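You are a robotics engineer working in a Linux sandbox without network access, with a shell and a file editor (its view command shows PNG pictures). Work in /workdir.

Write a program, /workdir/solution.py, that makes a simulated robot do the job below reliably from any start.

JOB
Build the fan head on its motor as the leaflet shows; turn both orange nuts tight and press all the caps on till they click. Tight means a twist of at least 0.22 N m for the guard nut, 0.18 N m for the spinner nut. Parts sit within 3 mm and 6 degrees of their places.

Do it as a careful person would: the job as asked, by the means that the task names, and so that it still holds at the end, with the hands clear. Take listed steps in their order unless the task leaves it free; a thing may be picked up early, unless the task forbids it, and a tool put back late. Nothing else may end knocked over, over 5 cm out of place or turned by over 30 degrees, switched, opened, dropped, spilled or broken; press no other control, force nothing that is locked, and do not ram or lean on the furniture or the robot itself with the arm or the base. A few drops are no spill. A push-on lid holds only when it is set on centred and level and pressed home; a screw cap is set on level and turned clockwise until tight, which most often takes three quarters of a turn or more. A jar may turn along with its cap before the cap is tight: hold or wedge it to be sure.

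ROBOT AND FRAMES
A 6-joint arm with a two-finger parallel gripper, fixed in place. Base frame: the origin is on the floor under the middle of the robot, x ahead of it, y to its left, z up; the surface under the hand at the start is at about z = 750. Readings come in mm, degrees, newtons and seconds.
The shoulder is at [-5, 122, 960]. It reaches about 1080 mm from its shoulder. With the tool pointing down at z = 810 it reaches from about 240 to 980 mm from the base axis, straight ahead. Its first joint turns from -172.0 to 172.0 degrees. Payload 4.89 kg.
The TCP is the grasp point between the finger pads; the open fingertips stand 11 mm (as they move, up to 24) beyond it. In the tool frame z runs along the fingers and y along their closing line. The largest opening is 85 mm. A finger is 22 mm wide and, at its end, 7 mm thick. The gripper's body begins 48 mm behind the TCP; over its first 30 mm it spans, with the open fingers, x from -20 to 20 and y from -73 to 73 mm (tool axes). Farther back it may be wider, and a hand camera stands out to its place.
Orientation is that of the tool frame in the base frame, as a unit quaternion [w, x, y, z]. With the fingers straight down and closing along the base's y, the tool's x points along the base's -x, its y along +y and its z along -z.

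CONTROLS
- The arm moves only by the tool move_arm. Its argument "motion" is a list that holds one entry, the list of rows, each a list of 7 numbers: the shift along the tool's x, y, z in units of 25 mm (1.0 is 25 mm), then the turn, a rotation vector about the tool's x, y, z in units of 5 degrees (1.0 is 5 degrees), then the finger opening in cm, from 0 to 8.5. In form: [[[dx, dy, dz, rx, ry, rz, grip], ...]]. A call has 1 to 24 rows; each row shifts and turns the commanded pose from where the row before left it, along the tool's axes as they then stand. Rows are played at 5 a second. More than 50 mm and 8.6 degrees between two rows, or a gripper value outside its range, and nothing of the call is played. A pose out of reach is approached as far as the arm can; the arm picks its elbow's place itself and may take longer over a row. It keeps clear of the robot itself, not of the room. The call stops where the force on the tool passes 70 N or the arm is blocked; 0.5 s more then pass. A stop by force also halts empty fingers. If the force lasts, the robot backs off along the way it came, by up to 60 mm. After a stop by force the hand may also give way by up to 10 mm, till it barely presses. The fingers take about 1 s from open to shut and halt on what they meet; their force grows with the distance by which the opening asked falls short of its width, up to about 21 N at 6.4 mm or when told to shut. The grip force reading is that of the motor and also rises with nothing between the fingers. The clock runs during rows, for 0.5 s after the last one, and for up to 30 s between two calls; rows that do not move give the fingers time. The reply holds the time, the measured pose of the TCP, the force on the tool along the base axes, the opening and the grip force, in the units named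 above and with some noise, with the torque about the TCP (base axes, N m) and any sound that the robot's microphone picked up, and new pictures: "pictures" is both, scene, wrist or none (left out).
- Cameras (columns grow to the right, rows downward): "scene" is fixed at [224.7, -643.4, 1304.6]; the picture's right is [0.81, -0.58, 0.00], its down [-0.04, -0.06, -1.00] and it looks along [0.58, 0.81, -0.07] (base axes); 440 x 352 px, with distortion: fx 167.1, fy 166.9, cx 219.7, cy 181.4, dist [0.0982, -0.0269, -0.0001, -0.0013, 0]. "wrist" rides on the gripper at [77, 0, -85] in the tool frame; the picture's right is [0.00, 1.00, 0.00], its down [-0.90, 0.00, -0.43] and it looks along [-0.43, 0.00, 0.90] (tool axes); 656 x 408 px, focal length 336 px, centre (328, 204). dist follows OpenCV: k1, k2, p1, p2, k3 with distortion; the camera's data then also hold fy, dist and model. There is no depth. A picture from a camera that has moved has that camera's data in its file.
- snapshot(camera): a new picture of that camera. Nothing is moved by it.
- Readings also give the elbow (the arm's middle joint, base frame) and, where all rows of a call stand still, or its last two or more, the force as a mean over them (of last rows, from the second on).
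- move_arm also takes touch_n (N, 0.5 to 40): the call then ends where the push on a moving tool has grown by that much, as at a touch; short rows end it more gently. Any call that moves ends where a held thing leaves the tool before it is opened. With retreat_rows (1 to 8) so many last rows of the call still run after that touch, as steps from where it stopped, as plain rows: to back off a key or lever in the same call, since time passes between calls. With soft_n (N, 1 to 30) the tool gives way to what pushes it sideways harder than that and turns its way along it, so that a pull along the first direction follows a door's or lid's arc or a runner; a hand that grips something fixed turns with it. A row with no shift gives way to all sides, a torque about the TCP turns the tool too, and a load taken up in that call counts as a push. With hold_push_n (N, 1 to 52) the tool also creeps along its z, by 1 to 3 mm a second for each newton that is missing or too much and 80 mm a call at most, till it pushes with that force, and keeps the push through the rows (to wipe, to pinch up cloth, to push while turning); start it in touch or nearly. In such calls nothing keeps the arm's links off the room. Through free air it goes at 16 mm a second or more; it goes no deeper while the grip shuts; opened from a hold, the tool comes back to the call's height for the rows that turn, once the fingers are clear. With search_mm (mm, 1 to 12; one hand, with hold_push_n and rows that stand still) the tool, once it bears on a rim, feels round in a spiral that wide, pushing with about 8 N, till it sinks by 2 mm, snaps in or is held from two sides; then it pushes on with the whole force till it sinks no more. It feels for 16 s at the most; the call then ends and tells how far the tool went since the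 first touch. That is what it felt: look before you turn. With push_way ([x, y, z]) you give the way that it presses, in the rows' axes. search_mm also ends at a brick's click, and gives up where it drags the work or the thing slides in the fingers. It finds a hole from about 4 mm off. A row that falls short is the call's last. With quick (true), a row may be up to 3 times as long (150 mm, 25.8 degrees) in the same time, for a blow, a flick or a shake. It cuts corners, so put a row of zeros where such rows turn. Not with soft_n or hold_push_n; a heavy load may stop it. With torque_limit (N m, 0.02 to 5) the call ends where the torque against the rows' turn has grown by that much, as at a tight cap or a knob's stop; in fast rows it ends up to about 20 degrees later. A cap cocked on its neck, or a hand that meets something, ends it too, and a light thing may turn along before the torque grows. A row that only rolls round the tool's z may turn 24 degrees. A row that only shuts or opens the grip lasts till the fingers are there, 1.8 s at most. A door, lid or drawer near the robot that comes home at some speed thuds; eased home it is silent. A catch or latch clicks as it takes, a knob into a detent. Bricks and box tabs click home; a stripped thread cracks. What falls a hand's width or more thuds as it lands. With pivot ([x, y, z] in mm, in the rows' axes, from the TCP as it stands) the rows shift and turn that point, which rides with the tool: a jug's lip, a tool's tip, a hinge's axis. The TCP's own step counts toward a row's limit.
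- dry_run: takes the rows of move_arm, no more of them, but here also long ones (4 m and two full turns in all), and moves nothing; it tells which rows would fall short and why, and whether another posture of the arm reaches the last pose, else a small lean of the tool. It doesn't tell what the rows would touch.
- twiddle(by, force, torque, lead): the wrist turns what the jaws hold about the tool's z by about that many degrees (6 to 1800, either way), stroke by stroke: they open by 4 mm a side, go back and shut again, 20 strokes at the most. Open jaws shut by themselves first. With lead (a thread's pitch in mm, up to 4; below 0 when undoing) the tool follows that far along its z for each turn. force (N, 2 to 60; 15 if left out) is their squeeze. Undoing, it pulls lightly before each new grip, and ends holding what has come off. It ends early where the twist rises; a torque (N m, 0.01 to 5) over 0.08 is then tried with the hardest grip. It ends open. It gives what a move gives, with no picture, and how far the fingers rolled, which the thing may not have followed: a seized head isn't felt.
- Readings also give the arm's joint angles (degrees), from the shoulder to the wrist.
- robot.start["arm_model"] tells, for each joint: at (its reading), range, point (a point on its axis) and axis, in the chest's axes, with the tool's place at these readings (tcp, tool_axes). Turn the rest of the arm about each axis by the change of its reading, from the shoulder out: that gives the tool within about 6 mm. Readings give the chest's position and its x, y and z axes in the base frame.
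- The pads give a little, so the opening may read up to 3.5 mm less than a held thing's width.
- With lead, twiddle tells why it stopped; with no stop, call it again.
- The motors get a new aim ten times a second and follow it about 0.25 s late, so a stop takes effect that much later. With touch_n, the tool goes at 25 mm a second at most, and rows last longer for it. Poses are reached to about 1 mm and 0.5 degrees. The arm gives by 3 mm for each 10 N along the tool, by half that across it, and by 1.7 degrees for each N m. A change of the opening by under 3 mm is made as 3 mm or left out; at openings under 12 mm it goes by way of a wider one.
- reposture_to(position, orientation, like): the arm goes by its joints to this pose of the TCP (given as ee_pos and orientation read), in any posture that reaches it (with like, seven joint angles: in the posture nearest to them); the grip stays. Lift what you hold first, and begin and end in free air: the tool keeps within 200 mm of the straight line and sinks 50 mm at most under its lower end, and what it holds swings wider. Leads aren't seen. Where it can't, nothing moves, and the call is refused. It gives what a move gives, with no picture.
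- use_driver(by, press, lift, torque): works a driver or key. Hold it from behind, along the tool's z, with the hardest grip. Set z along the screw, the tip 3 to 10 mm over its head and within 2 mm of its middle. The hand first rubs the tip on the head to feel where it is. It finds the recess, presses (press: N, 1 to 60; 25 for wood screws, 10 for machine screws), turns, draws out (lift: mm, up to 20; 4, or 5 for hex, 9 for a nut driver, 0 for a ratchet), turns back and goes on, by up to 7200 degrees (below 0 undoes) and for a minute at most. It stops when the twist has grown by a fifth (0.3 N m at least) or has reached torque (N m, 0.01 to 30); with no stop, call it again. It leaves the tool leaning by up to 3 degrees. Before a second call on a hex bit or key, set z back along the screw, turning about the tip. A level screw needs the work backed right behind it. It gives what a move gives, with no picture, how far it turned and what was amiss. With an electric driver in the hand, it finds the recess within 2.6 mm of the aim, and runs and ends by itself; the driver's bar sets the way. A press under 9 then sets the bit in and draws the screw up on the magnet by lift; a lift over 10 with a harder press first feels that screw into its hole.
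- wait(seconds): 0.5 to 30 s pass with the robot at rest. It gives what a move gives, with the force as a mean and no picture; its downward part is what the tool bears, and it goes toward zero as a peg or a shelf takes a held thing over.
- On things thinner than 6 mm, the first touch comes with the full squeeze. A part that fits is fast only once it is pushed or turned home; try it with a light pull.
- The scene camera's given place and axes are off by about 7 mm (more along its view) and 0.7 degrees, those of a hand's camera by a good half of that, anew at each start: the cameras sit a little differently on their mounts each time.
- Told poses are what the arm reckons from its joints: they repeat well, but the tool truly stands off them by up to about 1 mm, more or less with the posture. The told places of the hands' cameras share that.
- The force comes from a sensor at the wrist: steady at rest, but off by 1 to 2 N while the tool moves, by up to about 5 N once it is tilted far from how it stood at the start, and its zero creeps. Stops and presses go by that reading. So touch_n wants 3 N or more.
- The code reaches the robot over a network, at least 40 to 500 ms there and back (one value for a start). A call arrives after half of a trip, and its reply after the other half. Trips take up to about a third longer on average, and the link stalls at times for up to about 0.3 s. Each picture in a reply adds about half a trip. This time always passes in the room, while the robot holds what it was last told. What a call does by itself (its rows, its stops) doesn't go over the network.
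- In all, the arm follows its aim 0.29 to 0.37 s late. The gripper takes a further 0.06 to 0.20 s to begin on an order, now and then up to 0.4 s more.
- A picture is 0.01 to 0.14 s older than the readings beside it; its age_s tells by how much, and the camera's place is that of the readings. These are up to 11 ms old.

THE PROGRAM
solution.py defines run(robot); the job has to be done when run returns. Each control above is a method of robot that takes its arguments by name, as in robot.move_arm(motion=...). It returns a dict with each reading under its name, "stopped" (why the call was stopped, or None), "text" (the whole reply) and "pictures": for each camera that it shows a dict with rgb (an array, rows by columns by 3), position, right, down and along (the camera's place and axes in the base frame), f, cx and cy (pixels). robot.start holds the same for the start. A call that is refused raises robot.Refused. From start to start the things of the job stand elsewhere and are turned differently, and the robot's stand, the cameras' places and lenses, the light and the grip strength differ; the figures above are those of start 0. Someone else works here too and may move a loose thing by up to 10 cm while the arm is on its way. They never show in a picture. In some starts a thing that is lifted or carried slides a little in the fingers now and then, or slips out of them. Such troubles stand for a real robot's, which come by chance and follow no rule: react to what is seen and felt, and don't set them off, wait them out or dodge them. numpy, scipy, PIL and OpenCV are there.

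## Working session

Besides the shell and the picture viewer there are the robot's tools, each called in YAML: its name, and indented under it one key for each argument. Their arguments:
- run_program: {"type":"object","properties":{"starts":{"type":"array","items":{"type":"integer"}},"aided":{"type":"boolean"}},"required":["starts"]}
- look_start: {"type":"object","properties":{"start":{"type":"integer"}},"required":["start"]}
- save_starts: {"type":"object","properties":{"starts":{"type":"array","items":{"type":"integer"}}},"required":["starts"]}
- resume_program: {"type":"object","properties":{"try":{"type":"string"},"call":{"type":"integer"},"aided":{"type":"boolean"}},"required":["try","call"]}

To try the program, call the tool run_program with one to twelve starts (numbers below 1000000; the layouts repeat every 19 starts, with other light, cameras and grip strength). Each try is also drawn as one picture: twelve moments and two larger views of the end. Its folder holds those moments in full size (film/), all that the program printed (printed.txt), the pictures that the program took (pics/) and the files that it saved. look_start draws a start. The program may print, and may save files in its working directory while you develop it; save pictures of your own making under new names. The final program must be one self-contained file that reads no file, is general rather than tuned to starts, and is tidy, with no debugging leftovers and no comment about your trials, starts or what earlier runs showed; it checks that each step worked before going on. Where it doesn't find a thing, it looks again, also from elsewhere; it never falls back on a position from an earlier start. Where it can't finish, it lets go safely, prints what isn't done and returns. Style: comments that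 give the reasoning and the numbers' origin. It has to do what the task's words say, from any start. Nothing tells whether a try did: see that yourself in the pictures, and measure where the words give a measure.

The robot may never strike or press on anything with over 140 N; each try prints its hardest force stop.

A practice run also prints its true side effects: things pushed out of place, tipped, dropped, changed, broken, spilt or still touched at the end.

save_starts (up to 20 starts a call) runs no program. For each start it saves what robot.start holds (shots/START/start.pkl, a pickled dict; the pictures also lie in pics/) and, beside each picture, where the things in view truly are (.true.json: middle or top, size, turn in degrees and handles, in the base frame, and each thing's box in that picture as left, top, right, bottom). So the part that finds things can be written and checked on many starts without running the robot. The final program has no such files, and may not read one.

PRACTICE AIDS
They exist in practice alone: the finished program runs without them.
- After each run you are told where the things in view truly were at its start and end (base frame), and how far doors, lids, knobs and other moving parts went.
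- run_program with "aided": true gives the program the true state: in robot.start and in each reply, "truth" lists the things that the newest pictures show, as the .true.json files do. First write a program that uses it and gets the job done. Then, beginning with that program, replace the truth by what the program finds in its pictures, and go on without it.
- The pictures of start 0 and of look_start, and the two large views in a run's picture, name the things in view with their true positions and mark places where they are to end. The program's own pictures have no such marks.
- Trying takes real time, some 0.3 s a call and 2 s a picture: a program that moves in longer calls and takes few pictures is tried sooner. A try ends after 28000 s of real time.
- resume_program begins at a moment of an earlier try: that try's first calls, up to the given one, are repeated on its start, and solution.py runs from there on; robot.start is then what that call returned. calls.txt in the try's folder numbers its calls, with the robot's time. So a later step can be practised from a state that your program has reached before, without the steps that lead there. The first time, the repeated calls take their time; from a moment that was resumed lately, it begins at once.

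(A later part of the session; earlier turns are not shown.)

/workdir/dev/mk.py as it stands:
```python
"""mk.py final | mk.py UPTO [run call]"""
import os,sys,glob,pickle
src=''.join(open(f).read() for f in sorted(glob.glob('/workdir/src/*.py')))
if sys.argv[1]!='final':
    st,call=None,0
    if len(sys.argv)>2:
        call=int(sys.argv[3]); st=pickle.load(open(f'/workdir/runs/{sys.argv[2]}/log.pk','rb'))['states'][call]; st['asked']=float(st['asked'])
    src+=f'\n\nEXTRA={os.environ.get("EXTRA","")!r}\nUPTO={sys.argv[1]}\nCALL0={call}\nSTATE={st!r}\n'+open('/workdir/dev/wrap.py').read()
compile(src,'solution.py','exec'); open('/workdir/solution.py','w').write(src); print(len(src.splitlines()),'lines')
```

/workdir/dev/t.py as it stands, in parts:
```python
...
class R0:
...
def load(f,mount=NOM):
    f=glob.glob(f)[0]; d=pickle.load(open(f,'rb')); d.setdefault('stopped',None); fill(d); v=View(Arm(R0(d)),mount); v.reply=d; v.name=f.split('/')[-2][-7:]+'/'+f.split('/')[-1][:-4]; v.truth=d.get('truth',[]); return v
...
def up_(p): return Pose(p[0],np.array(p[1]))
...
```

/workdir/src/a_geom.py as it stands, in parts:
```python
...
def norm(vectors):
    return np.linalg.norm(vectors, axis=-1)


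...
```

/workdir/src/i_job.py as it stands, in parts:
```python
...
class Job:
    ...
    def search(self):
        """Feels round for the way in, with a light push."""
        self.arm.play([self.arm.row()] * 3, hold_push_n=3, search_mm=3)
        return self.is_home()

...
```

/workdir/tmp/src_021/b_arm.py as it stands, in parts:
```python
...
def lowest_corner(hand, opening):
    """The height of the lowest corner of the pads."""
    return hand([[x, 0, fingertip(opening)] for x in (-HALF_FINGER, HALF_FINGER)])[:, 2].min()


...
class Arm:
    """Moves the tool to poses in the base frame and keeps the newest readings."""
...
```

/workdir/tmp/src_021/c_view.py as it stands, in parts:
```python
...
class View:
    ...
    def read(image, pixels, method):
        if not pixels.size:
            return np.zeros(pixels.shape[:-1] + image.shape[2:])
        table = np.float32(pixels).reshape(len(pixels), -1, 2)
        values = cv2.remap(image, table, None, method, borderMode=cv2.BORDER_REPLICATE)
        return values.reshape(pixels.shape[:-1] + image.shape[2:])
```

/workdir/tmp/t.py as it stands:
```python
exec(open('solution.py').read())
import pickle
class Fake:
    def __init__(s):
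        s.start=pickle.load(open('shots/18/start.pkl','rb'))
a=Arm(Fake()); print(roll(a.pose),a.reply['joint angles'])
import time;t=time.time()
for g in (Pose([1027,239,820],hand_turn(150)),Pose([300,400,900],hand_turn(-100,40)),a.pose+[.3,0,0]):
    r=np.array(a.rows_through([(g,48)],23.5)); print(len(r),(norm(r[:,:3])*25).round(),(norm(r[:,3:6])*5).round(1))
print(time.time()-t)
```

```bash
cd /workdir && cat dev/log.sh; for r in runs/021_*; do echo == $r; awk '/INSTALL vane [0-9]/{f=1} /INSTALL clamp/{f=0} f' $r/printed.txt | grep -E "INSTALL|lower|search" | awk '/INSTALL/{printf " | "} /lower/{printf "%s", ($0~/True/)?"T":"f"} /search/{printf "%s", ($0~/True/)?"S":"s"}'; echo; done; awk '/INSTALL vane [0-9]/{f=1} /INSTALL clamp/{f=0} f' runs/021_start110/printed.txt | cut -c1-190 | head -50
```

```text
#!/bin/bash
grep -v "^            <" /workdir/runs/$1/printed.txt | grep -v "^$" | sed 's/  */ /g; s/the force on the tool changed by as much as was asked.*/TOUCH/; s/the torque grew.*/TORQUE/' | cut -c1-${2:-230}
== runs/021_start103
 | fT | T | ffS | fT | T
== runs/021_start105
 | ffS | T | fT | ffS | fT
== runs/021_start109
 | fT | fT | T | ffS | ffS
== runs/021_start110
 | T | T | T | fT | T
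== runs/021_start111
 | fT | T | T | T | fT
== runs/021_start112
 | T | T | T | T | T
== runs/021_start113
 | T | fT | T | T | T
== runs/021_start114
 | T | T | fT | T | ffS
== runs/021_start115
 | fT | fT | fT | T | fT
== runs/021_start116
 | T | ffS | T | T | T
== runs/021_start117
 | T | ffS | T | fT | 
== runs/021_start118
 | T | T | ffS | T | fT
 108    314 INSTALL vane 6 cpu 23
 108    314   choose  => plan cost 4.3 held [-0.4  0.  19.5] w 21 ([  70.1 -192.1   47.7] yaw 45 lean 6) -> ([  4.1  13.7 153.4] yaw 27 lean 5) 
 110    320   inspect <vane [  70.2 -193.6   28.2] yaw 44.5 tilt 10.5 q 0.74 err [ 2.  -0.5  2.2] tilt 28 dyaw -0.5> => <vane [  67.5 -191.6   30.8] yaw 44.7 tilt 28.0 q 0.78 err [ 0.4 -0.2 
 110    320   choose  => plan cost 5.1 held [-0.5  0.  20.5] w 21 ([  61.6 -188.    50.1] yaw 51 lean 21) -> ([  3.4  11.8 154.1] yaw 27 lean 10) 
 114    330   grasp plan cost 5.1 held [-0.5  0.  20.7] w 21 ([  61.6 -188.    50.3] yaw 51 lean 20) -> ([  3.5  11.7 154.3] yaw 27 lean 10) => True w 9.4
 116    340   check_hold  => None moved [-0.2 -0.   0.1] turned [0.8 0.2 0.1] err [ 0.8  0.6 -1.8] tilt 1 dyaw 0.0
 116    340   follow_hub  => ([  4.7  15.3 134. ] yaw 27 lean 0) <vane hub [ -0.4  -0.4 118. ] yaw 27.1 tilt 0.3 q 0.64 err [ 0.1 -0.6  0. ] tilt 0 dyaw 0.1>
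 118    343   lower 11 => True [  5.1  15.2 139.5] goal [  4.7  15.3 134. ]
 121    350   press [612.1 399.6 895. ] => 892.13 
 122    353   follow_hub  => ([  5.3  15.9 134. ] yaw 26 lean 0) <vane hub [  0.    0.2 118. ] yaw 26.3 tilt 0.3 q 0.64 err [0.8 0.6 0. ] tilt 4 dyaw -0.7>
 122    353   check_seat vane =>  <vane [  5.6  16.1 133.9] yaw 23.5 tilt 11.5 q 0.69 err [-0.7 -0.5 -0.7] tilt 12 dyaw 0.5>True
 122    353 INSTALL vane 7 cpu 26
 122    353   choose  => plan cost 5.2 held [-0.4 -0.  19.5] w 21 ([ 140.2 -192.1   47.5] yaw 45 lean 6) -> ([-11.6   8.9 153.4] yaw 98 lean 5) 
 124    360   inspect <vane [ 140.3 -193.7   28.1] yaw 44.8 tilt 10.6 q 0.75 err [ 2.3 -0.1  2. ] tilt 28 dyaw -0.2> => <vane [ 137.6 -191.3   30.2] yaw 44.8 tilt 27.9 q 0.78 err [ 1.   0.5 
 124    360   choose  => plan cost 6.3 held [-0.5  0.  20.5] w 21 ([ 131.6 -187.8   49.6] yaw 51 lean 21) -> ([ -9.9   7.6 154.1] yaw 98 lean 10) 
 128    369   grasp plan cost 6.3 held [-0.6  0.  20.8] w 21 ([ 131.5 -187.8   49.8] yaw 52 lean 21) -> ([ -9.9   7.6 154.4] yaw 98 lean 10) => True w 9.4
 130    379   check_hold  => None moved [ 0.1 -0.1 -0.1] turned [0.5 0.5 0.7] err [ 0.4  1.  -1.8] tilt 0 dyaw -0.4
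 130    379   follow_hub  => ([-12.9  10.5 134. ] yaw 98 lean 0) <vane hub [  0.2   0.5 118. ] yaw 25.6 tilt 0.3 q 0.64 err [1.1 0.6 0. ] tilt 4 dyaw -1.4>
 132    382   lower 11 => True [-13.1   9.8 139.7] goal [-12.9  10.5 134. ]
 135    389        [-16.2  12.3 157.5] F [0.1, 0.7, 1.5] w 0.0 stopped in row 10: the force on the tool changed by as much as was asked; the commanded pose now lies on the r
 135    389   press [595.3 408.6 895. ] => 892.23 
 136    393   follow_hub  => ([-13.3  10.3 134. ] yaw 98 lean 0) <vane hub [ -0.2   0.3 118. ] yaw 25.6 tilt 0.3 q 0.64 err [0.7 0.8 0. ] tilt 5 dyaw -0.4>
 136    393   check_seat vane =>  <vane [-13.6  10.3 133.6] yaw 102.0 tilt 10.9 q 0.62 err [ 0.6 -0.4 -0.6] tilt 12 dyaw 0.0>True
 136    393 INSTALL vane 8 cpu 28
 136    393   choose  => plan cost 5.8 held [-0.4  0.  19.5] w 21 ([   0.1 -192.    47.2] yaw 45 lean 5) -> ([ 14.2  -0.1 153.4] yaw -46 lean 5) 
 138    398   inspect <vane [   0.3 -193.4   27.7] yaw 44.5 tilt 10.2 q 0.71 err [2.9 0.1 1.9] tilt 28 dyaw -0.5> => <vane [  -2.4 -192.    31.5] yaw 44.6 tilt 28.3 q 0.81 err [ 0.7 -0.  -0.
 138    398   choose  => plan cost 6.1 held [-0.5  0.  20.5] w 21 ([  -8.4 -188.3   50.8] yaw 51 lean 21) -> ([ 12.2  -0.  154.1] yaw -46 lean 10) 
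 142    408   grasp plan cost 6.1 held [-0.6  0.  19.1] w 21 ([  -8.  -188.8   49.6] yaw 51 lean 21) -> ([ 12.2   0.  152.7] yaw -47 lean 10) => True w 9.4
 144    415        [-215.8  -80.7   93.1] F [0.8, 0.4, 0.1] w 0.0 heard: thud / stopped in row 4: the held thing left the tool; the commanded pose is now the measured one
 144    415   !! put_on the arm was stopped in row 4: the held thing left the tool; the commanded pose is now the measured one
 148    427   follow_fan  => None <motor [0. 0. 0.] yaw -45.1 tilt 0.0 q 0.59>
 148    427   look_for_fallen => None true [([-181.0, -80.0, 8.0], 38)] <vane [-213.2  -90.1   12.2] yaw -23.3 tilt 38.8 q 0.78 err [-0.1 -0.3  0.8] tilt 38 dyaw 0.7>
 148    427   choose  => plan cost 6.8 held [-0.5 -0.  20.5] w 21 ([ -68.9 -194.1   47.6] yaw 46 lean 1) -> ([ 12.2  -0.  154.1] yaw -46 lean 10) 
 150    435   inspect <vane [ -68.7 -193.9   27.1] yaw 45.8 tilt 11.0 q 0.72 err [ 2.1 -0.9  0.9] tilt 28 dyaw 0.8> => <vane [ -72.5 -192.1   31.4] yaw 44.6 tilt 28.1 q 0.78 err [ 0.2 -0.4 -
 150    435   choose  => plan cost 6.1 held [-0.5  0.  20.5] w 21 ([ -78.4 -188.5   50.7] yaw 51 lean 21) -> ([ 12.2  -0.  154.1] yaw -46 lean 10) 
 154    445   grasp plan cost 6.1 held [-0.2  0.  20.3] w 21 ([ -78.5 -188.3   50.5] yaw 52 lean 21) -> ([ 12.4   0.1 154. ] yaw -46 lean 10) => True w 9.4
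 156    455   check_hold  => None moved [-0.2 -0.   0.3] turned [0.1 0.  0.2] err [ 0.9 -0.7 -1.2] tilt 0 dyaw 0.1
 156    455   follow_hub  => ([ 16.1   0.4 134. ] yaw -45 lean 0) <vane hub [ -0.4   0.5 118. ] yaw 26.6 tilt 0.3 q 0.64 err [ 0.7  1.1 -1. ] tilt 5 dyaw 0.6>
 158    459   lower 11 => True [ 16.9   0.2 140.5] goal [ 16.1   0.4 134. ]
 161    465        [ 20.6   0.2 157.6] F [0.4, -0.8, 1.7] w 0.0 stopped in row 10: the force on the tool changed by as much as was asked; the commanded pose now lies on the r
 161    465   press [609.7 380.6 895. ] => 892.33 
 162    469   follow_hub  => ([ 16.7   0.2 134. ] yaw -46 lean 0) <vane hub [  0.2   0.4 118. ] yaw 26.2 tilt 0.3 q 0.64 err [ 1.1 -0.4  0. ] tilt 4 dyaw 0.2>
 162    469   check_seat vane =>  <vane [ 17.3   0.3 134. ] yaw -43.1 tilt 10.8 q 0.70 err [ 0.3  0.4 -1. ] tilt 11 dyaw -1.1>True
 162    469 INSTALL vane 9 cpu 33
 162    469   choose  => plan cost 7.2 held [ 0.  -0.  19.2] w 16 ([-217.9  -79.    27.1] yaw -24 lean 39) -> ([  5.2 -15.3 153.2] yaw -118 lean 0) 
 164    476   inspect <vane [-213.2  -90.1   12.2] yaw -23.3 tilt 38.8 q 0.78 err [-0.1 -0.3  0.8] tilt 38 dyaw -0.3> => <vane [-212.7  -89.9   11.3] yaw -23.8 tilt 38.3 q 0.80 err [ 0.3 -0.
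 164    476   choose  => plan cost 8.3 held [-0.  -0.  19.2] w 16 ([-217.2  -78.9   26.4] yaw -24 lean 38) -> ([  5.2 -15.3 153.2] yaw -118 lean 0) 
 166    481        [-216.7  -78.1   27.5] F [-0.4, 0.9, 1.7] w 16.4 stopped in row 6: the force on the tool changed by as much as was asked; the commanded pose now lies on the ro
 167    482        [-217.1  -78.4   27.5] F [-0.4, 0.9, 1.6] w 16.4 stopped in row 1: the force on the tool changed by as much as was asked; the commanded pose now lies on the ro
 169    484   grasp plan cost 8.3 held [ 0.5 -0.  21.4] w 16 ([-217.2  -77.5   28.1] yaw -25 lean 38) -> ([  5.2 -15.8 155.4] yaw -118 lean 0) => True w 9.4
```

```bash
cd /workdir && cat > dev/tvane.py <<'E'
import re,glob,numpy as np
np.set_printoptions(precision=1,suppress=True,linewidth=200,sign=' ')
def vec(s): return np.array(s.split(),float)
for r in sorted(glob.glob('/workdir/runs/021_*')+glob.glob('/workdir/runs/019_*')):
    txt=open(r+'/printed.txt').read()
    for blk in txt.split('INSTALL ')[1:]:
        if not re.match(r'vane \d',blk): continue
        out=[]
        for l in blk.split('\n'):
            m=re.search(r'(lower 11|search) +=> (\w+) \[(.*?)\]( goal \[(.*?)\])?',l)
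            if m:
                if m[5]: g=vec(m[5])
                u=g[:2]/np.linalg.norm(g[:2]); d=vec(m[3])-g
                out.append(f"{m[1][0]}{m[2][0]}({d[:2]@u:.1f},{u[0]*d[1]-u[1]*d[0]:.1f},{d[2]:.1f})")
            m=re.search(r'moved \[(.*?)\] turned \[(.*?)\]( err \[(.*?)\] tilt (\d+))?',l)
            if m: out.append(f"mv{vec(m[1])} tn{vec(m[2])} tilt {m[5]}")
            m=re.search(r'grasp plan.*held \[(.*?)\].* -> .*lean (\d+)',l)
            if m: out.append(f"h{vec(m[1])[[0,2]]} L{m[2]}")
        if 'lF' in ' '.join(out): print(r[-3:],' '.join(out))
E
python dev/tvane.py | sed 's/  */ /g; s/\[ /[/g'
```

```text
t10 h[-0.4 20.6] L10 mv[0.1 0.1 0.4] tn[-0.4 0. -0.6] tilt 1 lF(0.3,-0.1,10.1) lT(-0.1,-0.3,6.6)
t10 h[-0.3 20.7] L10 mv[-0.2 -0.1 0.7] tn[1.5 -0.5 -0.8] tilt 5 lF(0.0,-0.3,10.0) lT(0.1,-0.1,5.4)
100 h[-0.2 20.2] L10 mv[-0.3 -0.2 0.3] tn[1.8 -0.4 0.4] tilt 3 lF(-0.3,-0.4,9.8) lT(0.2,-0.3,6.4)
100 h[-0.6 20.5] L10 mv[-0.6 -0.1 -0.1] tn[0.4 0.3 0.8] tilt 1 lF(0.2,0.6,9.3) lT(-0.4,0.2,7.9)
100 h[-1. 20.7] L10 mv[-0.5 -0.1 -0.1] tn[1.6 0.1 0.1] tilt 1 lF(0.1,0.4,9.7) lT(-0.2,0.0,7.4)
100 h[-3.7 19.8] L5 mv[-0.5 -0. 0.4] tn[-0.5 -0.4 0.1] tilt 1 lF(0.0,0.2,13.9) lF(-0.9,0.3,15.0) sT(4.6,0.8,1.9)
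101 h[-0.9 20.6] L10 mv[-0.3 -0.1 0.4] tn[-0. -0. 0.1] tilt 0 lF(0.1,0.4,10.4) lT(-0.2,0.3,5.8)
101 h[-0.4 20.9] L10 mv[0.3 -0.2 0.5] tn[1. -1.9 -0.6] tilt 6 lF(0.1,-0.1,9.2) lT(0.0,0.1,6.8)
101 h[-0.3 21.3] L10 mv[-0.2 0. 0.3] tn[-0.1 -0.3 -0. ] tilt 0 lF(0.6,-0.4,9.7) lT(-0.1,-0.2,6.3)
104 h[0.2 19.2] L5 mv[-0.2 -0. 0.5] tn[-0.5 0.4 0.3] tilt 0 lF(0.8,0.3,9.6) lT(-0.4,-0.5,7.1)
104 h[-0.4 20.3] L10 mv[0.3 0.1 0.2] tn[-0.2 -0.7 -0.2] tilt 2 lF(-0.1,-0.4,9.1) lT(-0.4,0.2,7.2)
104 h[-0.1 19.9] L5 mv[-0.2 -0.1 0.5] tn[2.6 -0.6 1.4] tilt 5 lF(-0.2,-0.7,9.7) lT(0.1,-0.1,6.3)
105 h[-0.5 19.6] L5 mv[-0.2 0.1 0.4] tn[-0.5 0.5 0.1] tilt 0 lF(-0.3,-0.1,10.9) lT(-0.2,-0.5,5.9)
105 h[-0.8 20.9] L10 mv[-0.3 -0. 0.2] tn[-0.3 0.4 0.3] tilt 1 lF(-0.6,0.2,10.3) lT(0.5,-0.1,6.0)
106 h[-0.5 20.6] L10 mv[0. -0.1 0.5] tn[1.4 -0.7 -0.1] tilt 4 lF(0.3,0.1,9.0) lT(-0.5,0.3,7.2)
106 h[-4.9 19.5] L5 mv[-0.3 -0. 0.4] tn[-1.1 -0.2 0.2] tilt 2 lF(-0.1,-0.4,15.4) lF(-0.3,-0.3,15.6) sF(0.6,-0.5,7.9) mv[0.1 0. -0. ] tn[0.3 -1.1 0. ] tilt 1 lF(0.2,-0.7,7.9) lF(0.4,-0.5,15.2) sT(1.4,-0.2,5.2)
107 h[-0.4 20.7] L10 mv[-0.4 -0.1 0.4] tn[1.1 0.2 -0.6] tilt 7 lF(0.5,-0.0,9.6) lT(0.4,0.2,6.8)
107 h[-0.6 21.1] L10 mv[-0.3 -0.1 0.5] tn[0.9 0.1 0.1] tilt 1 lF(0.5,-0.4,9.5) lT(0.2,-0.2,6.1)
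108 h[-0.4 20.6] L10 mv[-0. 0. 0.4] tn[-1. 0. 0.3] tilt 2 lF(0.4,0.1,9.2) lT(-0.1,0.3,7.3)
108 h[-0.1 20.8] L10 mv[-0.3 -0.1 0.3] tn[0.5 -0.1 0.2] tilt 1 lF(0.1,0.3,9.8) lT(-0.5,0.2,6.0)
t17 h[-0.4 21. ] L10 mv[-0.1 0. 0.4] tn[0.8 0.2 0.7] tilt 0 lF(0.7,-0.6,9.3) lT(-0.8,0.3,6.8)
t17 h[-0.2 20.7] L10 mv[-0.5 -0. -0. ] tn[1.1 -0.1 0.6] tilt 1 lF(0.5,0.2,10.2) lT(0.2,0.2,7.0)
t17 h[-0.3 20.7] L10 mv[0.1 -0.1 0.4] tn[2.4 -0.7 -0.1] tilt 4 lF(-0.1,0.1,9.8) lT(0.3,0.1,6.6)
103 h[-4.3 18.5] L0 mv[-0.2 0.1 0.4] tn[0.6 -0.1 0.3] tilt 1 lF(0.1,0.3,10.4) lT(-0.1,-0.3,6.9)
103 h[-1.1 20.5] L10 mv[0.1 0.1 -0.1] tn[0. 0.6 0.9] tilt 2 lF(0.3,-0.1,10.1) lF(-0.1,0.8,10.8) sT(0.7,-3.2,6.5)
103 h[-0. 20.5] L10 mv[-0.2 -0. 0.2] tn[0.7 -0.3 0.6] tilt 3 lF(0.3,0.5,9.8) lT(0.6,-0.2,6.8)
105 h[-0.6 19.6] L5 mv[0.1 0.1 0.1] tn[-0.5 0.4 0.5] tilt 3 lF(0.1,0.3,10.0) lF(0.2,0.6,10.6) sT(-2.2,2.4,6.2)
105 h[-0.7 20.5] L10 mv[-0.3 -0. 0.5] tn[0.6 0.2 0.1] tilt 2 lF(0.8,-0.3,9.4) lT(-0.3,0.4,7.2)
105 h[-0. 20.2] L10 mv[0.2 0. 0.2] tn[0.2 0.5 0.3] tilt 1 lF(0.2,0.4,10.0) lF(-0.0,0.4,11.2) sT(-0.7,-2.2,6.6)
105 h[-0.8 21.2] L10 mv[-0.2 -0. 0.3] tn[0.8 0.2 -0.1] tilt 1 lF(0.3,-0.4,9.1) lT(0.5,-0.5,6.8)
109 h[-0.7 20.4] L10 mv[-0.2 -0.1 0.4] tn[1.5 0.1 0.5] tilt 1 lF(-0.4,0.1,10.2) lT(0.2,-0.8,6.3)
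109 h[-0.3 20.9] L10 mv[0.2 0. 0.1] tn[0.8 0.6 0.7] tilt 1 lF(0.6,0.2,9.5) lT(-0.7,0.9,6.5)
109 h[-1.1 20.8] L10 mv[0. -0.2 -0.2] tn[1.2 1.7 2.3] tilt 2 lF(-0.1,-0.0,10.2) lF(-0.7,0.0,11.1) sT(1.2,2.8,6.4)
109 h[-0.8 20.9] L10 mv[0.1 -0. 0.6] tn[0.9 -0.3 -0.2] tilt 3 lF(0.0,0.1,9.5) lF(-0.5,-0.4,11.1) sT(1.0,0.7,6.0)
110 h[0.5 21.4] L0 mv[0.2 0.1 0.3] tn[-0.2 -0.1 0. ] tilt 1 lF(0.4,0.8,9.8) lT(0.2,0.0,3.8)
111 h[-0.4 20.1] L11 mv[-0.3 0. 0.2] tn[0.3 -0.1 0.1] tilt 1 lF(-0.1,-0.1,9.4) lT(0.1,-0.5,7.7)
111 h[-0.2 21.6] L15 mv[-0.5 0.1 -0.2] tn[-0.5 -0.6 -0.6] tilt 1 lF(0.3,0.1,8.4) lT(0.3,-0.4,8.3)
113 h[-0.7 20.8] L10 mv[-0.1 0.1 0.4] tn[0.6 0.2 0.6] tilt 0 lF(0.2,-0.5,9.3) lT(0.2,0.2,6.8)
114 h[-0.4 20.8] L10 mv[-0. -0. 0.3] tn[0.4 -0.3 0.3] tilt 2 lF(-0.0,-0.2,9.9) lT(-0.3,0.2,6.7)
114 h[-4.4 19.5] L5 mv[-0.7 0.1 0.3] tn[0.2 2.1 4. ] tilt 1 lF(0.5,0.5,14.9) lF(-0.3,0.5,13.8) sT(2.5,0.9,3.9)
115 h[-1.2 21.2] L10 mv[0.1 -0. 0.5] tn[-0.7 0.2 -0. ] tilt 1 lF(-0.1,-0.3,10.0) lT(-0.3,0.1,5.8)
115 h[-0.2 20.6] L10 mv[0.3 -0. 0.3] tn[-0.7 0.2 0.2] tilt 1 lF(0.1,-0.6,9.5) lT(-0.2,0.2,6.6)
115 h[-0.6 20.6] L10 mv[0.1 -0. 0.2] tn[-0.7 0.1 -0.1] tilt 0 lF(-0.3,0.2,10.1) lT(0.2,0.2,6.5)
115 h[-0.8 21.2] L10 mv[0.1 0.1 0.8] tn[-1.3 -0.1 -0.6] tilt 2 lF(-0.1,0.1,9.7) lT(0.3,-1.1,5.6)
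116 h[-1.2 21.2] L10 mv[-0.2 -0.1 0.1] tn[1.3 -0.9 0.3] tilt 5 lF(0.3,-0.0,9.5) lF(-0.2,-0.5,10.4) sT(0.9,1.2,5.8)
117 h[-0.7 21. ] L10 mv[-0.5 -0.1 -0.1] tn[0.1 0.1 0. ] tilt 3 lF(-0.3,0.2,9.4) lF(0.1,-0.6,10.7) sT(-1.3,-1.9,6.9)
117 h[-0.7 20.4] L10 mv[-0.2 -0.1 0.2] tn[0.6 0.4 0.5] tilt 1 lF(0.0,-0.2,10.0) lT(-0.2,0.7,6.8)
118 h[-0.3 20.8] L10 mv[-0.2 -0. 0. ] tn[1. 0. 0.4] tilt 1 lF(0.4,0.2,9.9) lF(0.5,-0.5,10.2) sT(1.5,-1.9,6.2)
118 h[-1.2 20.4] L10 mv[-0.7 -0.1 0.5] tn[1.1 0.1 0.7] tilt 1 lF(0.2,-0.2,9.2) lT(0.2,-0.3,7.4)
```

```bash
cd /workdir && cat > dev/tvane2.py <<'E'
exec(open('/workdir/dev/t.py').read())
import re
np.set_printoptions(precision=1,suppress=True,linewidth=200,sign=' ')
rows={}
for d in sorted(glob.glob('/workdir/runs/021_*')+glob.glob('/workdir/runs/019_*')+glob.glob('/workdir/runs/018_*')):
    txt=open(d+'/printed.txt').read(); log=pickle.load(open(d+'/log.pk','rb')); tray=up_(log['tray'])
    for blk in txt.split('INSTALL ')[1:]:
        if not re.match(r'vane \d',blk): continue
        for l in blk.split('\n'):
            m=re.search(r'^ *(\d+) .*(lower 11|search) +=> (\w+)',l)
            if m:
                c=log['calls'][int(m[1])]; a=Arm(R0(c)); h=lowest_corner(a.pose,9)-tray.p[2]-134.7
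                rows.setdefault(m[2][0]+m[3][0],[]).append((round(float(h),1),'s' if a.stopped else '',c['force'][2]))
for k,v in rows.items(): print(k,len(v),' '.join(f'{a}{b}/{c}' for a,b,c in sorted(v)))
E
python dev/tvane2.py; grep -h -B1 "search  =>" runs/021_*/printed.txt | grep -v "^--" | cut -c1-220 | head -8; python - <<'E'
import pickle
l=pickle.load(open('/workdir/runs/021_start105/log.pk','rb'))
n=0
for k,c in l['calls'].items():
    if 'first touch' in c['text'] or (n==0 and 'as much as' in c['text']): print(k,c['stopped'],[x for x in c['text'].split('\n') if 'touch' in x]); n+=1
E
```

```text
lT 149 -0.5/0.8 -0.4/0.3 -0.4/2.4 -0.3/0.0 -0.3/0.0 -0.3/0.1 -0.3/0.5 -0.3/0.6 -0.3/0.8 -0.3/1.0 -0.3/1.0 -0.3/1.5 -0.3/1.7 -0.3/1.9 -0.2/0.0 -0.2/0.0 -0.2/0.4 -0.2/0.8 -0.2/0.8 -0.2/0.9 -0.2/1.3 -0.2/1.3 -0.2/1.4 -0.1/-0.3 -0.1/0.2 -0.1/0.2 -0.1/0.3 -0.1/0.6 -0.1/0.9 -0.1/1.0 -0.1/1.0 -0.1/1.1 -0.1/1.2 -0.1/2.0 -0.1/2.8 -0.1s/1.0 0.0/-0.6 0.0/-0.3 0.0/0.0 -0.0/0.0 -0.0/0.1 0.0/0.3 0.0/0.6 0.0/0.7 -0.0/0.9 0.0/0.9 0.0/1.1 -0.0/1.1 0.0/1.2 -0.0/1.2 0.0/1.6 -0.0/1.6 0.0s/-0.2 0.0s/0.8 0.1/0.1 0.1/0.3 0.1/0.3 0.1/0.4 0.1/0.5 0.1/0.5 0.1/0.6 0.1/0.7 0.1/0.7 0.1/0.7 0.1/0.8 0.1/0.9 0.1/0.9 0.1/1.2 0.1/1.3 0.1s/0.0 0.1s/1.5 0.2/-0.5 0.2/-0.4 0.2/0.0 0.2/0.0 0.2/0.3 0.2/0.4 0.2/0.4 0.2/0.4 0.2/0.5 0.2/0.6 0.2/0.7 0.2/0.9 0.2/1.0 0.2/1.4 0.3/-0.4 0.3/-0.3 0.3/-0.1 0.3/0.1 0.3/0.1 0.3/0.1 0.3/0.1 0.3/0.2 0.3/0.2 0.3/0.4 0.3/0.4 0.3/0.5 0.3/0.6 0.3/0.7 0.3/0.9 0.3/1.1 0.3/1.2 0.3/1.6 0.3/1.7 0.3/1.8 0.3/1.9 0.4/-0.5 0.4/0.5 0.4/0.6 0.4/0.7 0.4/0.8 0.4/1.1 0.4/1.1 0.4/1.9 0.4/2.0 0.4/2.1 0.5/-1.2 0.5/-0.7 0.5/0.0 0.5/0.2 0.5/0.4 0.5/0.7 0.5/0.9 0.5/0.9 0.5/1.0 0.5/2.0 0.5s/0.5 0.6/-0.2 0.6/0.0 0.6/0.0 0.6/0.3 0.6/0.3 0.6/0.5 0.6/1.3 0.7/0.8 0.7/1.4 0.8/-0.3 0.8/0.9 0.8/1.1 0.8s/-0.4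 0.8s/0.2 0.9/0.3 0.9/0.7 1.1/0.6 1.1s/1.1 1.5s/0.1 1.7s/-0.1 1.9s/0.9 2.5s/0.2
lF 92 2.7s/0.9 2.9s/0.9 3.4s/0.5 3.4s/0.5 3.6s/1.0 3.6s/1.2 3.6s/1.3 3.7s/-0.2 3.7s/0.5 3.7s/1.4 3.8s/1.1 3.9s/1.5 4.0s/-0.5 4.0s/0.4 4.0s/0.6 4.0s/1.0 4.1s/-0.2 4.1s/0.4 4.1s/0.8 4.1s/1.0 4.1s/1.0 4.1s/1.2 4.1s/2.6 4.2s/-0.4 4.2s/0.1 4.2s/0.9 4.2s/1.0 4.2s/1.0 4.2s/1.2 4.2s/1.2 4.2s/1.2 4.3s/0.6 4.3s/0.6 4.3s/1.0 4.3s/1.8 4.4s/0.6 4.4s/1.0 4.4s/1.4 4.4s/1.4 4.4s/1.4 4.5s/0.8 4.5s/0.8 4.5s/2.1 4.6s/0.2 4.6s/1.1 4.7s/0.6 4.7s/0.8 4.7s/1.0 4.7s/1.9 4.7s/2.0 4.8s/0.2 4.8s/0.8 4.8s/0.9 4.8s/0.9 4.8s/1.2 4.8s/1.4 4.8s/1.7 4.9s/-0.1 4.9s/0.5 4.9s/1.0 4.9s/1.7 5.0s/-0.7 5.0s/0.1 5.0s/1.0 5.0s/1.2 5.0s/2.0 5.1s/1.1 5.1s/1.4 5.2s/1.0 5.2s/1.2 5.2s/1.3 5.2s/1.7 5.3s/-0.7 5.3s/0.9 5.4s/-0.1 5.4s/0.8 5.4s/0.9 5.4s/1.3 5.6s/0.8 5.6s/1.2 5.9s/0.7 7.2s/1.3 8.5s/-0.1 8.7s/-1.0 9.5s/0.2 9.8s/-0.3 9.8s/0.0 9.9s/0.1 10.2s/0.3 10.4s/-0.6 12.7s/-0.6 12.9s/-0.6
sT 14 -0.4s/0.5 -0.4s/0.6 -0.4s/1.1 -0.4s/2.8 -0.3s/0.3 -0.3s/1.0 -0.3s/1.2 -0.2s/1.0 -0.1s/0.1 -0.1s/0.2 -0.1s/0.7 -0.1s/0.9 -0.1s/1.6 0.4s/0.9
sF 2 5.3s/1.2 5.3s/1.3
7 stopped in row 13: the force on the tool changed by as much as was asked; the commanded pose now lies on the row's line, as far along as the tool got []
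136 stopped in row 3: it sank and bears again, or is held from two sides; the commanded pose is now the measured one ['the tool went since the first touch: [-2.9, 1.0, 0.2]']
187 stopped in row 3: it sank and bears again, or is held from two sides; the commanded pose is now the measured one ['the tool went since the first touch: [-2.2, 1.3, -4.4]']
365 stopped in row 3: it sank and bears again, or is held from two sides; the commanded pose is now the measured one ['the tool went since the first touch: [7.5, 0.8, -0.4]']
370 stopped in row 3: it sank and bears again, or is held from two sides; the commanded pose is now the measured one ['the tool went since the first touch: [7.8, 1.7, 0.3]']
375 stopped in row 3: it sank and bears again, or is held from two sides; the commanded pose is now the measured one ['the tool went since the first touch: [7.9, 4.3, 0.3]']
380 stopped in row 3: it sank and bears again, or is held from two sides; the commanded pose is now the measured one ['the tool went since the first touch: [7.5, 1.2, -0.9]']
```

```bash
cd /workdir && cp solution.py tmp/final_026.py && cp -r src tmp/src_026 && python dev/mk.py 10
```

```text
1770 lines
```

run_program:
  starts: [208]
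  aided: true

```text
start 208: the program ran to its end; ended at 1040 s after 314 calls; force stops 0; side effects: none; picture: runs/027_start208/film.png
truly, at the start (base frame, mm): rear guard middle [585.0, 680.0, 784.0], turned -15.0 degrees; vane hub middle [969.0, 403.0, 766.0], turned -45.0 degrees; fan vane middle [596.0, 447.0, 775.0], turned 45.0 degrees; fan vane middle [645.0, 398.0, 775.0], turned 45.0 degrees; fan vane middle [695.0, 348.0, 775.0], turned 45.0 degrees; fan vane middle [744.0, 299.0, 775.0], turned 45.0 degrees; fan vane middle [794.0, 249.0, 775.0], turned 45.0 degrees; clamp disc middle [912.0, 346.0, 769.0], turned -45.0 degrees; front guard middle [1027.0, 239.0, 786.0], turned -15.0 degrees; guard nut middle [689.0, 562.0, 765.0], turned -45.0 degrees; spinner nut middle [861.0, 295.0, 769.0], turned -45.0 degrees; rim cap middle [823.0, 135.0, 757.0], turned 116.0 degrees; rim cap middle [890.0, 115.0, 765.0], turned -45.0 degrees; rim cap middle [907.0, 136.0, 765.0], turned -45.0 degrees; hub cap middle [951.0, 88.0, 769.0], turned -45.0 degrees
truly, at the end (base frame, mm): rear guard middle [809.0, 463.0, 874.0], turned -45.0 degrees; guard washer middle [810.0, 463.0, 852.0], turned -15.0 degrees; vane hub middle [810.0, 463.0, 884.0], turned -45.0 degrees; fan vane middle [847.0, 430.0, 884.0], turned -41.0 degrees; fan vane middle [855.0, 484.0, 883.0], turned 23.0 degrees; fan vane middle [800.0, 512.0, 884.0], turned 103.0 degrees; fan vane middle [762.0, 473.0, 884.0], turned 167.0 degrees; fan vane middle [769.0, 474.0, 860.0], turned -147.0 degrees; clamp disc middle [912.0, 347.0, 769.0], turned -45.0 degrees; front guard middle [1027.0, 239.0, 786.0], turned -15.0 degrees; guard nut middle [810.0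, 463.0, 861.0], turned -60.0 degrees; spinner nut middle [861.0, 295.0, 769.0], turned -45.0 degrees; hub cap middle [951.0, 89.0, 769.0], turned -45.0 degrees; motor housing middle [810.0, 463.0, 833.0], turned -45.0 degrees; fan head leaflet middle [1059.0, 595.0, 883.0], turned -42.0 degrees; fan head tray middle [778.0, 432.0, 764.0], turned -45.0 degrees
en 8 => None true [([-36.0, -21.0, 102.0], 22)] 
 313   1035   !! take no vane could be found and picked up
Stopped: no vane could be found and picked up. Not done: vane, clamp disc, spinner nut, front guard, rim cap, hub cap.
                                                                                                                                                                                                                                                                                                                                                                                                                                                                                                                                                                                                                                                                                                                                                                                                                                                                                                                                                                                                                                                                                                                                                                                                                                                                                                                                                                                                                                                                                                                                                                                                                                                                                                                                                                                                                                                                                  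                                                                                                                                                                                              built 9 clicks 0 cpu 348 ['23:grasp failed', '35:put down vane hub', '179:grasp failed', '193:search vane False', '201:search vane False', '209:search vane True', '214:seat none', '239:search vane True', '303:grasp failed', '313:take:no vane could be found and picked up']
```

```bash
cd /workdir; dev/log.sh 027_start208 200 | grep -E "measure_motor|INSTALL vane|grasp|check_hold|follow_hub|lower|search|first touch|check_seat" | awk '/measure_motor/{print} /INSTALL vane hub/{f=1} f'
```

```text
 9 23 measure_motor => None [809.6 463.3 758. ] yaw -44.60 q 0.55 mount [ 72.4 -0.1 -81.2]
 118 440 INSTALL vane hub 5 cpu 232
 123 454 grasp plan cost 0.8 held [-0.8 0. 24.3] w 63.6 ([ 229.1 -140.9 24.2] yaw 135 lean 5) -> ([ -1.4 -0.3 142.3] yaw 147 lean 5) => True w 51.5
 125 461 check_hold => None moved [-0.1 -0. 0.7] turned [ 0.3 -0. -0.3] err [ 0.1 -0.3 -0.9] tilt 0 dyaw 0.0
 127 467 lower 32 => True [ -0.5 -0.1 117.3] goal [ 0. 0. 118.]
 129 470 check_seat vane hub => <vane hub [ -0.4 -0.4 117.2] yaw 27.0 tilt 0.2 q 0.68 err [ 0. 0.4 -0.7] tilt 0 dyaw -0.0>True
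 129 470 INSTALL vane 6 cpu 234
 134 483 grasp plan cost 3.3 held [-0.4 0. 19.6] w 21 ([ -80.1 -186.3 49.4] yaw 52 lean 24) -> ([ 4.1 13.2 153.4] yaw 27 lean 5) => True w 9.3
 136 492 check_hold => None moved [-0. -0.2 0.3] turned [ 1.3 -0.7 -2.5] err [-0.1 1.7 -0.9] tilt 1 dyaw 3.3
 136 492 follow_hub => ([ 4.9 14.8 134. ] yaw 27 lean 0) <vane hub [ -0.3 -0.8 118. ] yaw 26.8 tilt 0.2 q 0.68 err [-0.2 -0. 0. ] tilt 0 dyaw -0.2>
 139 497 lower 11 => True [ 4.7 15.1 139.2] goal [ 4.9 14.8 134. ]
 143 507 follow_hub => ([ 5. 16.2 134. ] yaw 28 lean 0) <vane hub [ -0. 0.4 118. ] yaw 27.8 tilt 0.2 q 0.68 err [0.9 0.6 0. ] tilt 4 dyaw 0.8>
 143 507 check_seat vane => <vane [ 5.3 16.3 133.9] yaw 24.6 tilt 10.8 q 0.67 err [-0.1 0.5 -0.3] tilt 11 dyaw 0.6>True
 143 507 INSTALL vane 7 cpu 236
 148 519 grasp plan cost 6.1 held [-0.9 0. 19.8] w 21 ([ -9.3 -188.4 48.4] yaw 52 lean 21) -> ([-10. 7.7 153.4] yaw 100 lean 10) => True w 9.3
 150 529 check_hold => None moved [-0.4 -0.1 -0.2] turned [0.9 0.6 1.1] err [ 0.1 2. -2.6] tilt 1 dyaw -0.4
 150 529 follow_hub => ([-13.3 10.3 134. ] yaw 99 lean 0) <vane hub [ -0.1 0.4 118. ] yaw 26.8 tilt 0.2 q 0.68 err [0.8 0.7 0. ] tilt 4 dyaw -0.2>
 152 532 lower 11 => True [-13.6 10.2 140.8] goal [-13.3 10.3 134. ]
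 156 542 follow_hub => ([-13.3 10.5 134. ] yaw 99 lean 0) <vane hub [ -0.1 0.6 118. ] yaw 26.5 tilt 0.2 q 0.68 err [-0. 0.8 -1. ] tilt 5 dyaw -0.5>
 156 542 check_seat vane => <vane [-13.7 10.6 133.7] yaw 102.1 tilt 12.2 q 0.70 err [ 0.6 -0.5 -0.3] tilt 12 dyaw 0.1>True
 156 542 INSTALL vane 8 cpu 237
 161 554 grasp plan cost 6.5 held [-0.9 0. 21. ] w 21 ([-149.5 -187.6 49.1] yaw 52 lean 20) -> ([ 12. 0.5 154.5] yaw -46 lean 10) => True w 9.3
 163 563 check_hold => None moved [-0.4 -0.1 -0.2] turned [0.3 0.1 0.7] err [ 1. -1.5 -2.3] tilt 1 dyaw -0.1
 163 563 follow_hub => ([ 16. 0.6 134. ] yaw -43 lean 0) <vane hub [ -0.5 0.3 118. ] yaw 28.6 tilt 0.2 q 0.68 err [-0.6 0.8 -1. ] tilt 5 dyaw 2.6>
 166 568 lower 11 => False [ 16.4 0.9 143.2] goal [ 16. 0.6 134. ]
 168 570 lower 11 => True [ 16.5 0.7 141.8] goal [ 16. 0.6 134. ]
 172 580 follow_hub => ([ 16.4 0.6 134. ] yaw -44 lean 0) <vane hub [ -0.1 0.3 118. ] yaw 28.4 tilt 0.2 q 0.68 err [-0.3 -0.5 0. ] tilt 3 dyaw 0.4>
 172 580 check_seat vane => <vane [ 17.1 0.7 134.1] yaw -40.6 tilt 9.5 q 0.69 err [-0.3 0.7 -1.3] tilt 10 dyaw 0.4>True
 172 580 INSTALL vane 9 cpu 238
 179 595 grasp plan cost 12.6 held [-4. 0. 19.2] w 21 ([ 60.7 -188.9 48.8] yaw 52 lean 28) -> ([-10. -7.2 153.2] yaw 172 lean 0) => False w 20.8
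 184 607 grasp plan cost 8.4 held [-4.5 0. 20.5] w 21 ([ 130.5 -189.4 49.4] yaw 52 lean 27) -> ([ -9.6 -6.8 154.4] yaw 173 lean 0) => True w 9.3
 186 617 check_hold => None moved [0.1 0.1 0.6] turned [ 0.8 -0.6 8.3] err [-1.4 1.4 -2.6] tilt 3 dyaw -2.2
 186 617 follow_hub => ([-13.1 -9.2 134. ] yaw 172 lean 0) <vane hub [ 0.1 0.6 118. ] yaw 28.1 tilt 0.2 q 0.68 err [0.1 0.6 0. ] tilt 3 dyaw 0.1>
 189 621 lower 11 => False [-12.8 -9.7 152.6] goal [-13.1 -9.2 134. ]
 192 624 lower 11 => False [-13.3 -9. 150. ] goal [-13.1 -9.2 134. ]
 193 630 [ -5.9 -5.5 164.3] F [-0.2, -0.5, -0.2] w 9.3 the tool went since the first touch: [1.2, -3.2, -9.9] / stopped in row 3: it sank and bears again, or is held from two sides; the commanded pose
 193 630 search => False [ -9.9 -10.4 140.2]
 194 632 check_hold => None moved [-0. -0. -0.1] turned [-0.4 -1.2 0.4] err [-3.8 0.7 -4.7] tilt 2 dyaw -2.5
 194 632 follow_hub => ([-13.2 -9.2 134. ] yaw 172 lean 0) <vane hub [ -0. 0.6 118. ] yaw 28.2 tilt 0.2 q 0.68 err [0. 0.8 0. ] tilt 3 dyaw 0.2>
 197 635 lower 11 => False [-13.5 -9.6 149.7] goal [-13.2 -9.2 134. ]
 200 639 lower 11 => False [-12.9 -9.2 146.8] goal [-13.2 -9.2 134. ]
 201 646 [ -6.8 -6.4 163.9] F [0.5, -0.9, 0.9] w 9.3 the tool went since the first touch: [-1.4, -2.9, -9.8] / stopped in row 3: it sank and bears again, or is held from two sides; the commanded pose 
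 201 646 search => False [-11.7 -12.3 136.8]
 202 647 check_hold => None moved [ 0.2 0.3 -0.2] turned [-1.1 -1.3 -0.8] err [-5.6 -0.4 -6.6] tilt 2 dyaw -1.0
 202 647 follow_hub => ([-12.9 -9.6 134. ] yaw 173 lean 0) <vane hub [ 0.1 0.5 118. ] yaw 29.2 tilt 0.2 q 0.68 err [-0. 0.6 0. ] tilt 2 dyaw 0.2>
 205 651 lower 11 => False [-12.9 -9.2 146.6] goal [-12.9 -9.6 134. ]
 208 655 lower 11 => False [-13.7 -9.7 145.3] goal [-12.9 -9.6 134. ]
 209 662 [ -4.5 -4.8 164.1] F [0.1, -0.3, -0.3] w 9.3 the tool went since the first touch: [1.7, -3.5, -9.6] / stopped in row 3: it sank and bears again, or is held from two sides; the commanded pose 
 209 662 search => True [ -9.8 -10.9 135.5]
 213 670 follow_hub => ([-12.8 -9.6 134. ] yaw 173 lean 0) <vane hub [ 0.2 0.6 118. ] yaw 29.5 tilt 0.2 q 0.68 err [0.1 0.5 0. ] tilt 0 dyaw 0.5>
 214 672 check_seat vane => <vane [-12.9 -9.6 134.2] yaw 173.6 tilt 7.6 q 0.05 err [-12.7 -11.9 5.8] tilt 37 dyaw -39.4>False
 229 731 grasp plan cost 22.4 held [-6.9 -0. 18.8] w 21 ([ 60.4 -191.8 50.5] yaw 52 lean 28) -> ([ -7.3 -5.4 152.8] yaw 173 lean 0) => True w 9.3
 231 742 check_hold => None moved [-0.6 -0.2 0.4] turned [0.2 0.9 1.6] err [-0.8 -1.5 -1. ] tilt 1 dyaw 3.1
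 231 742 follow_hub => ([-12.8 -9.5 134. ] yaw 173 lean 0) <vane hub [ 0.3 0.5 118. ] yaw 28.7 tilt 0.2 q 0.68 err [0.2 0.4 0. ] tilt 1 dyaw -0.3>
 235 747 lower 11 => False [-12.4 -9.7 145.6] goal [-12.8 -9.5 134. ]
 238 750 lower 11 => False [-12.2 -9.4 149.3] goal [-12.8 -9.5 134. ]
 239 757 [ -6.6 -6.2 158.3] F [0.1, 0.2, 0.6] w 9.3 the tool went since the first touch: [-2.1, -0.4, -7.2] / stopped in row 3: it sank and bears again, or is held from two sides; the commanded pose i
 239 757 search => True [-13.3 -11.1 138.6]
 243 766 follow_hub => ([-13.3 -9.2 134. ] yaw 171 lean 0) <vane hub [ 0. 0.5 118. ] yaw 27.2 tilt 0.2 q 0.68 err [-0.1 0.6 0. ] tilt 0 dyaw 0.2>
 243 766 check_seat vane => <vane [-13.7 -9.5 134.4] yaw 167.7 tilt 7.7 q 0.56 err [-0.6 0.1 -1. ] tilt 8 dyaw 0.7>True
 243 766 INSTALL vane 10 cpu 263
 303 990 grasp plan cost 7.0 held [-0.4 0. 19.5] w 21 ([ 388.6 -150.7 53.1] yaw -0 lean 22) -> ([ 5.7 -17.2 153.4] yaw 63 lean 5) => False w 0.0
 built 9 clicks 0 cpu 348 ['23:grasp failed', '35:put down vane hub', '179:grasp failed', '193:search vane False', '201:search vane False', '209:search vane True', '214:seat none', '239:search vane Tr
```

```bash
cd /workdir && cat dev/ed.py && cat dev/tch.py | head -20 && diff -rq src tmp/src_026
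```

```text
def sub(f,a,b):
    f='/workdir/'+f; s=open(f).read(); assert s.count(a)==1,(f,s.count(a),a); open(f,'w').write(s.replace(a,b))
def span(f,a,b):
    s=open('/workdir/'+f).read(); i=s.index(a); return s[i:s.index(b,i)] if b else s[i:]
def swap(f,a,b,new): sub(f,span(f,a,b),new)
exec(open('/workdir/dev/t.py').read())
def job(r,n):
    j=Job(R0(r.reply(n))); b=j.bench; b.mount,b.tray=r.mount,r.tray; b.loose,b.built=r.state(n); return j
def show(j,p):
    if not p: print('  None'); return
    L=j.bench.tray.inverse(); f=lambda x:f'({L(x.p).round(1)} yaw {wrap(azimuth(x.R[:,1])-90):.0f} lean {slope(-x.axis):.0f} side {np.degrees(np.arcsin(x.R[2,1])):.0f})'
    h=p.hand_at(p.goal)
    print('  cost %.1f'%p.cost,'aside',p.aside,'held',p.held.p,f(p.hand_at(p.thing.pose)),'->',f(h),'goal',L(p.goal.p),round(slope(p.goal.axis)),'drop',round(resting(h,p.thing.kind,p.goal).p[2]-h.p[2],1))
if __name__=='__main__':
  for name,n in [('021_start117',182),('021_start103',413),('021_start105',390),('021_start105',403),('021_start103',502)]:
    r=Run(name); j=job(r,n); t=[ut(e[2]) for e in r.log['ev'] if e[1]=='inspect' and e[0]==n][0]
    j.bench.loose=[x for x in j.bench.loose if x.kind is not t.kind]+[t]
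    if n==413: t.pose=j.bench.which_way_round(t,r.view(n)); print(t.upside_down)
    t0=time.time(); p=j.choose([t],j.bench.goals(t.kind)); print(name,n,round(time.time()-t0,1)); show(j,p)
  C=[('017_start13',331),('017_start3',334),('017_start3',342),('017_start5',350),('017_start5',358),('017_start5',378),('017_start9',328),('018_start3',327),('018_start3',340),('018_start5',395),('018_start5',408),('019_start100',344),('019_start100',358),('019_start104',328),('019_start108',331),('019_start11',374),('021_start103',502),('021_start105',390),('021_start105',403)]
  for name,n in C:
    r=Run(name); t=[ut(e[2]) for e in r.log['ev'] if e[1]=='inspect' and e[0]==n][0]; out=[]
    for way in (t.pose,t.pose@Pose(14*UP,turn(180*EX))):
        v=min((r.view(n),r.view(n-1)),key=lambda v:(v.camera.p-way.p)@way.axis); m,e=end_shades(v,way); out.append(m*m/e)
    print(round(out[0]/out[1],2),end=' ')
```

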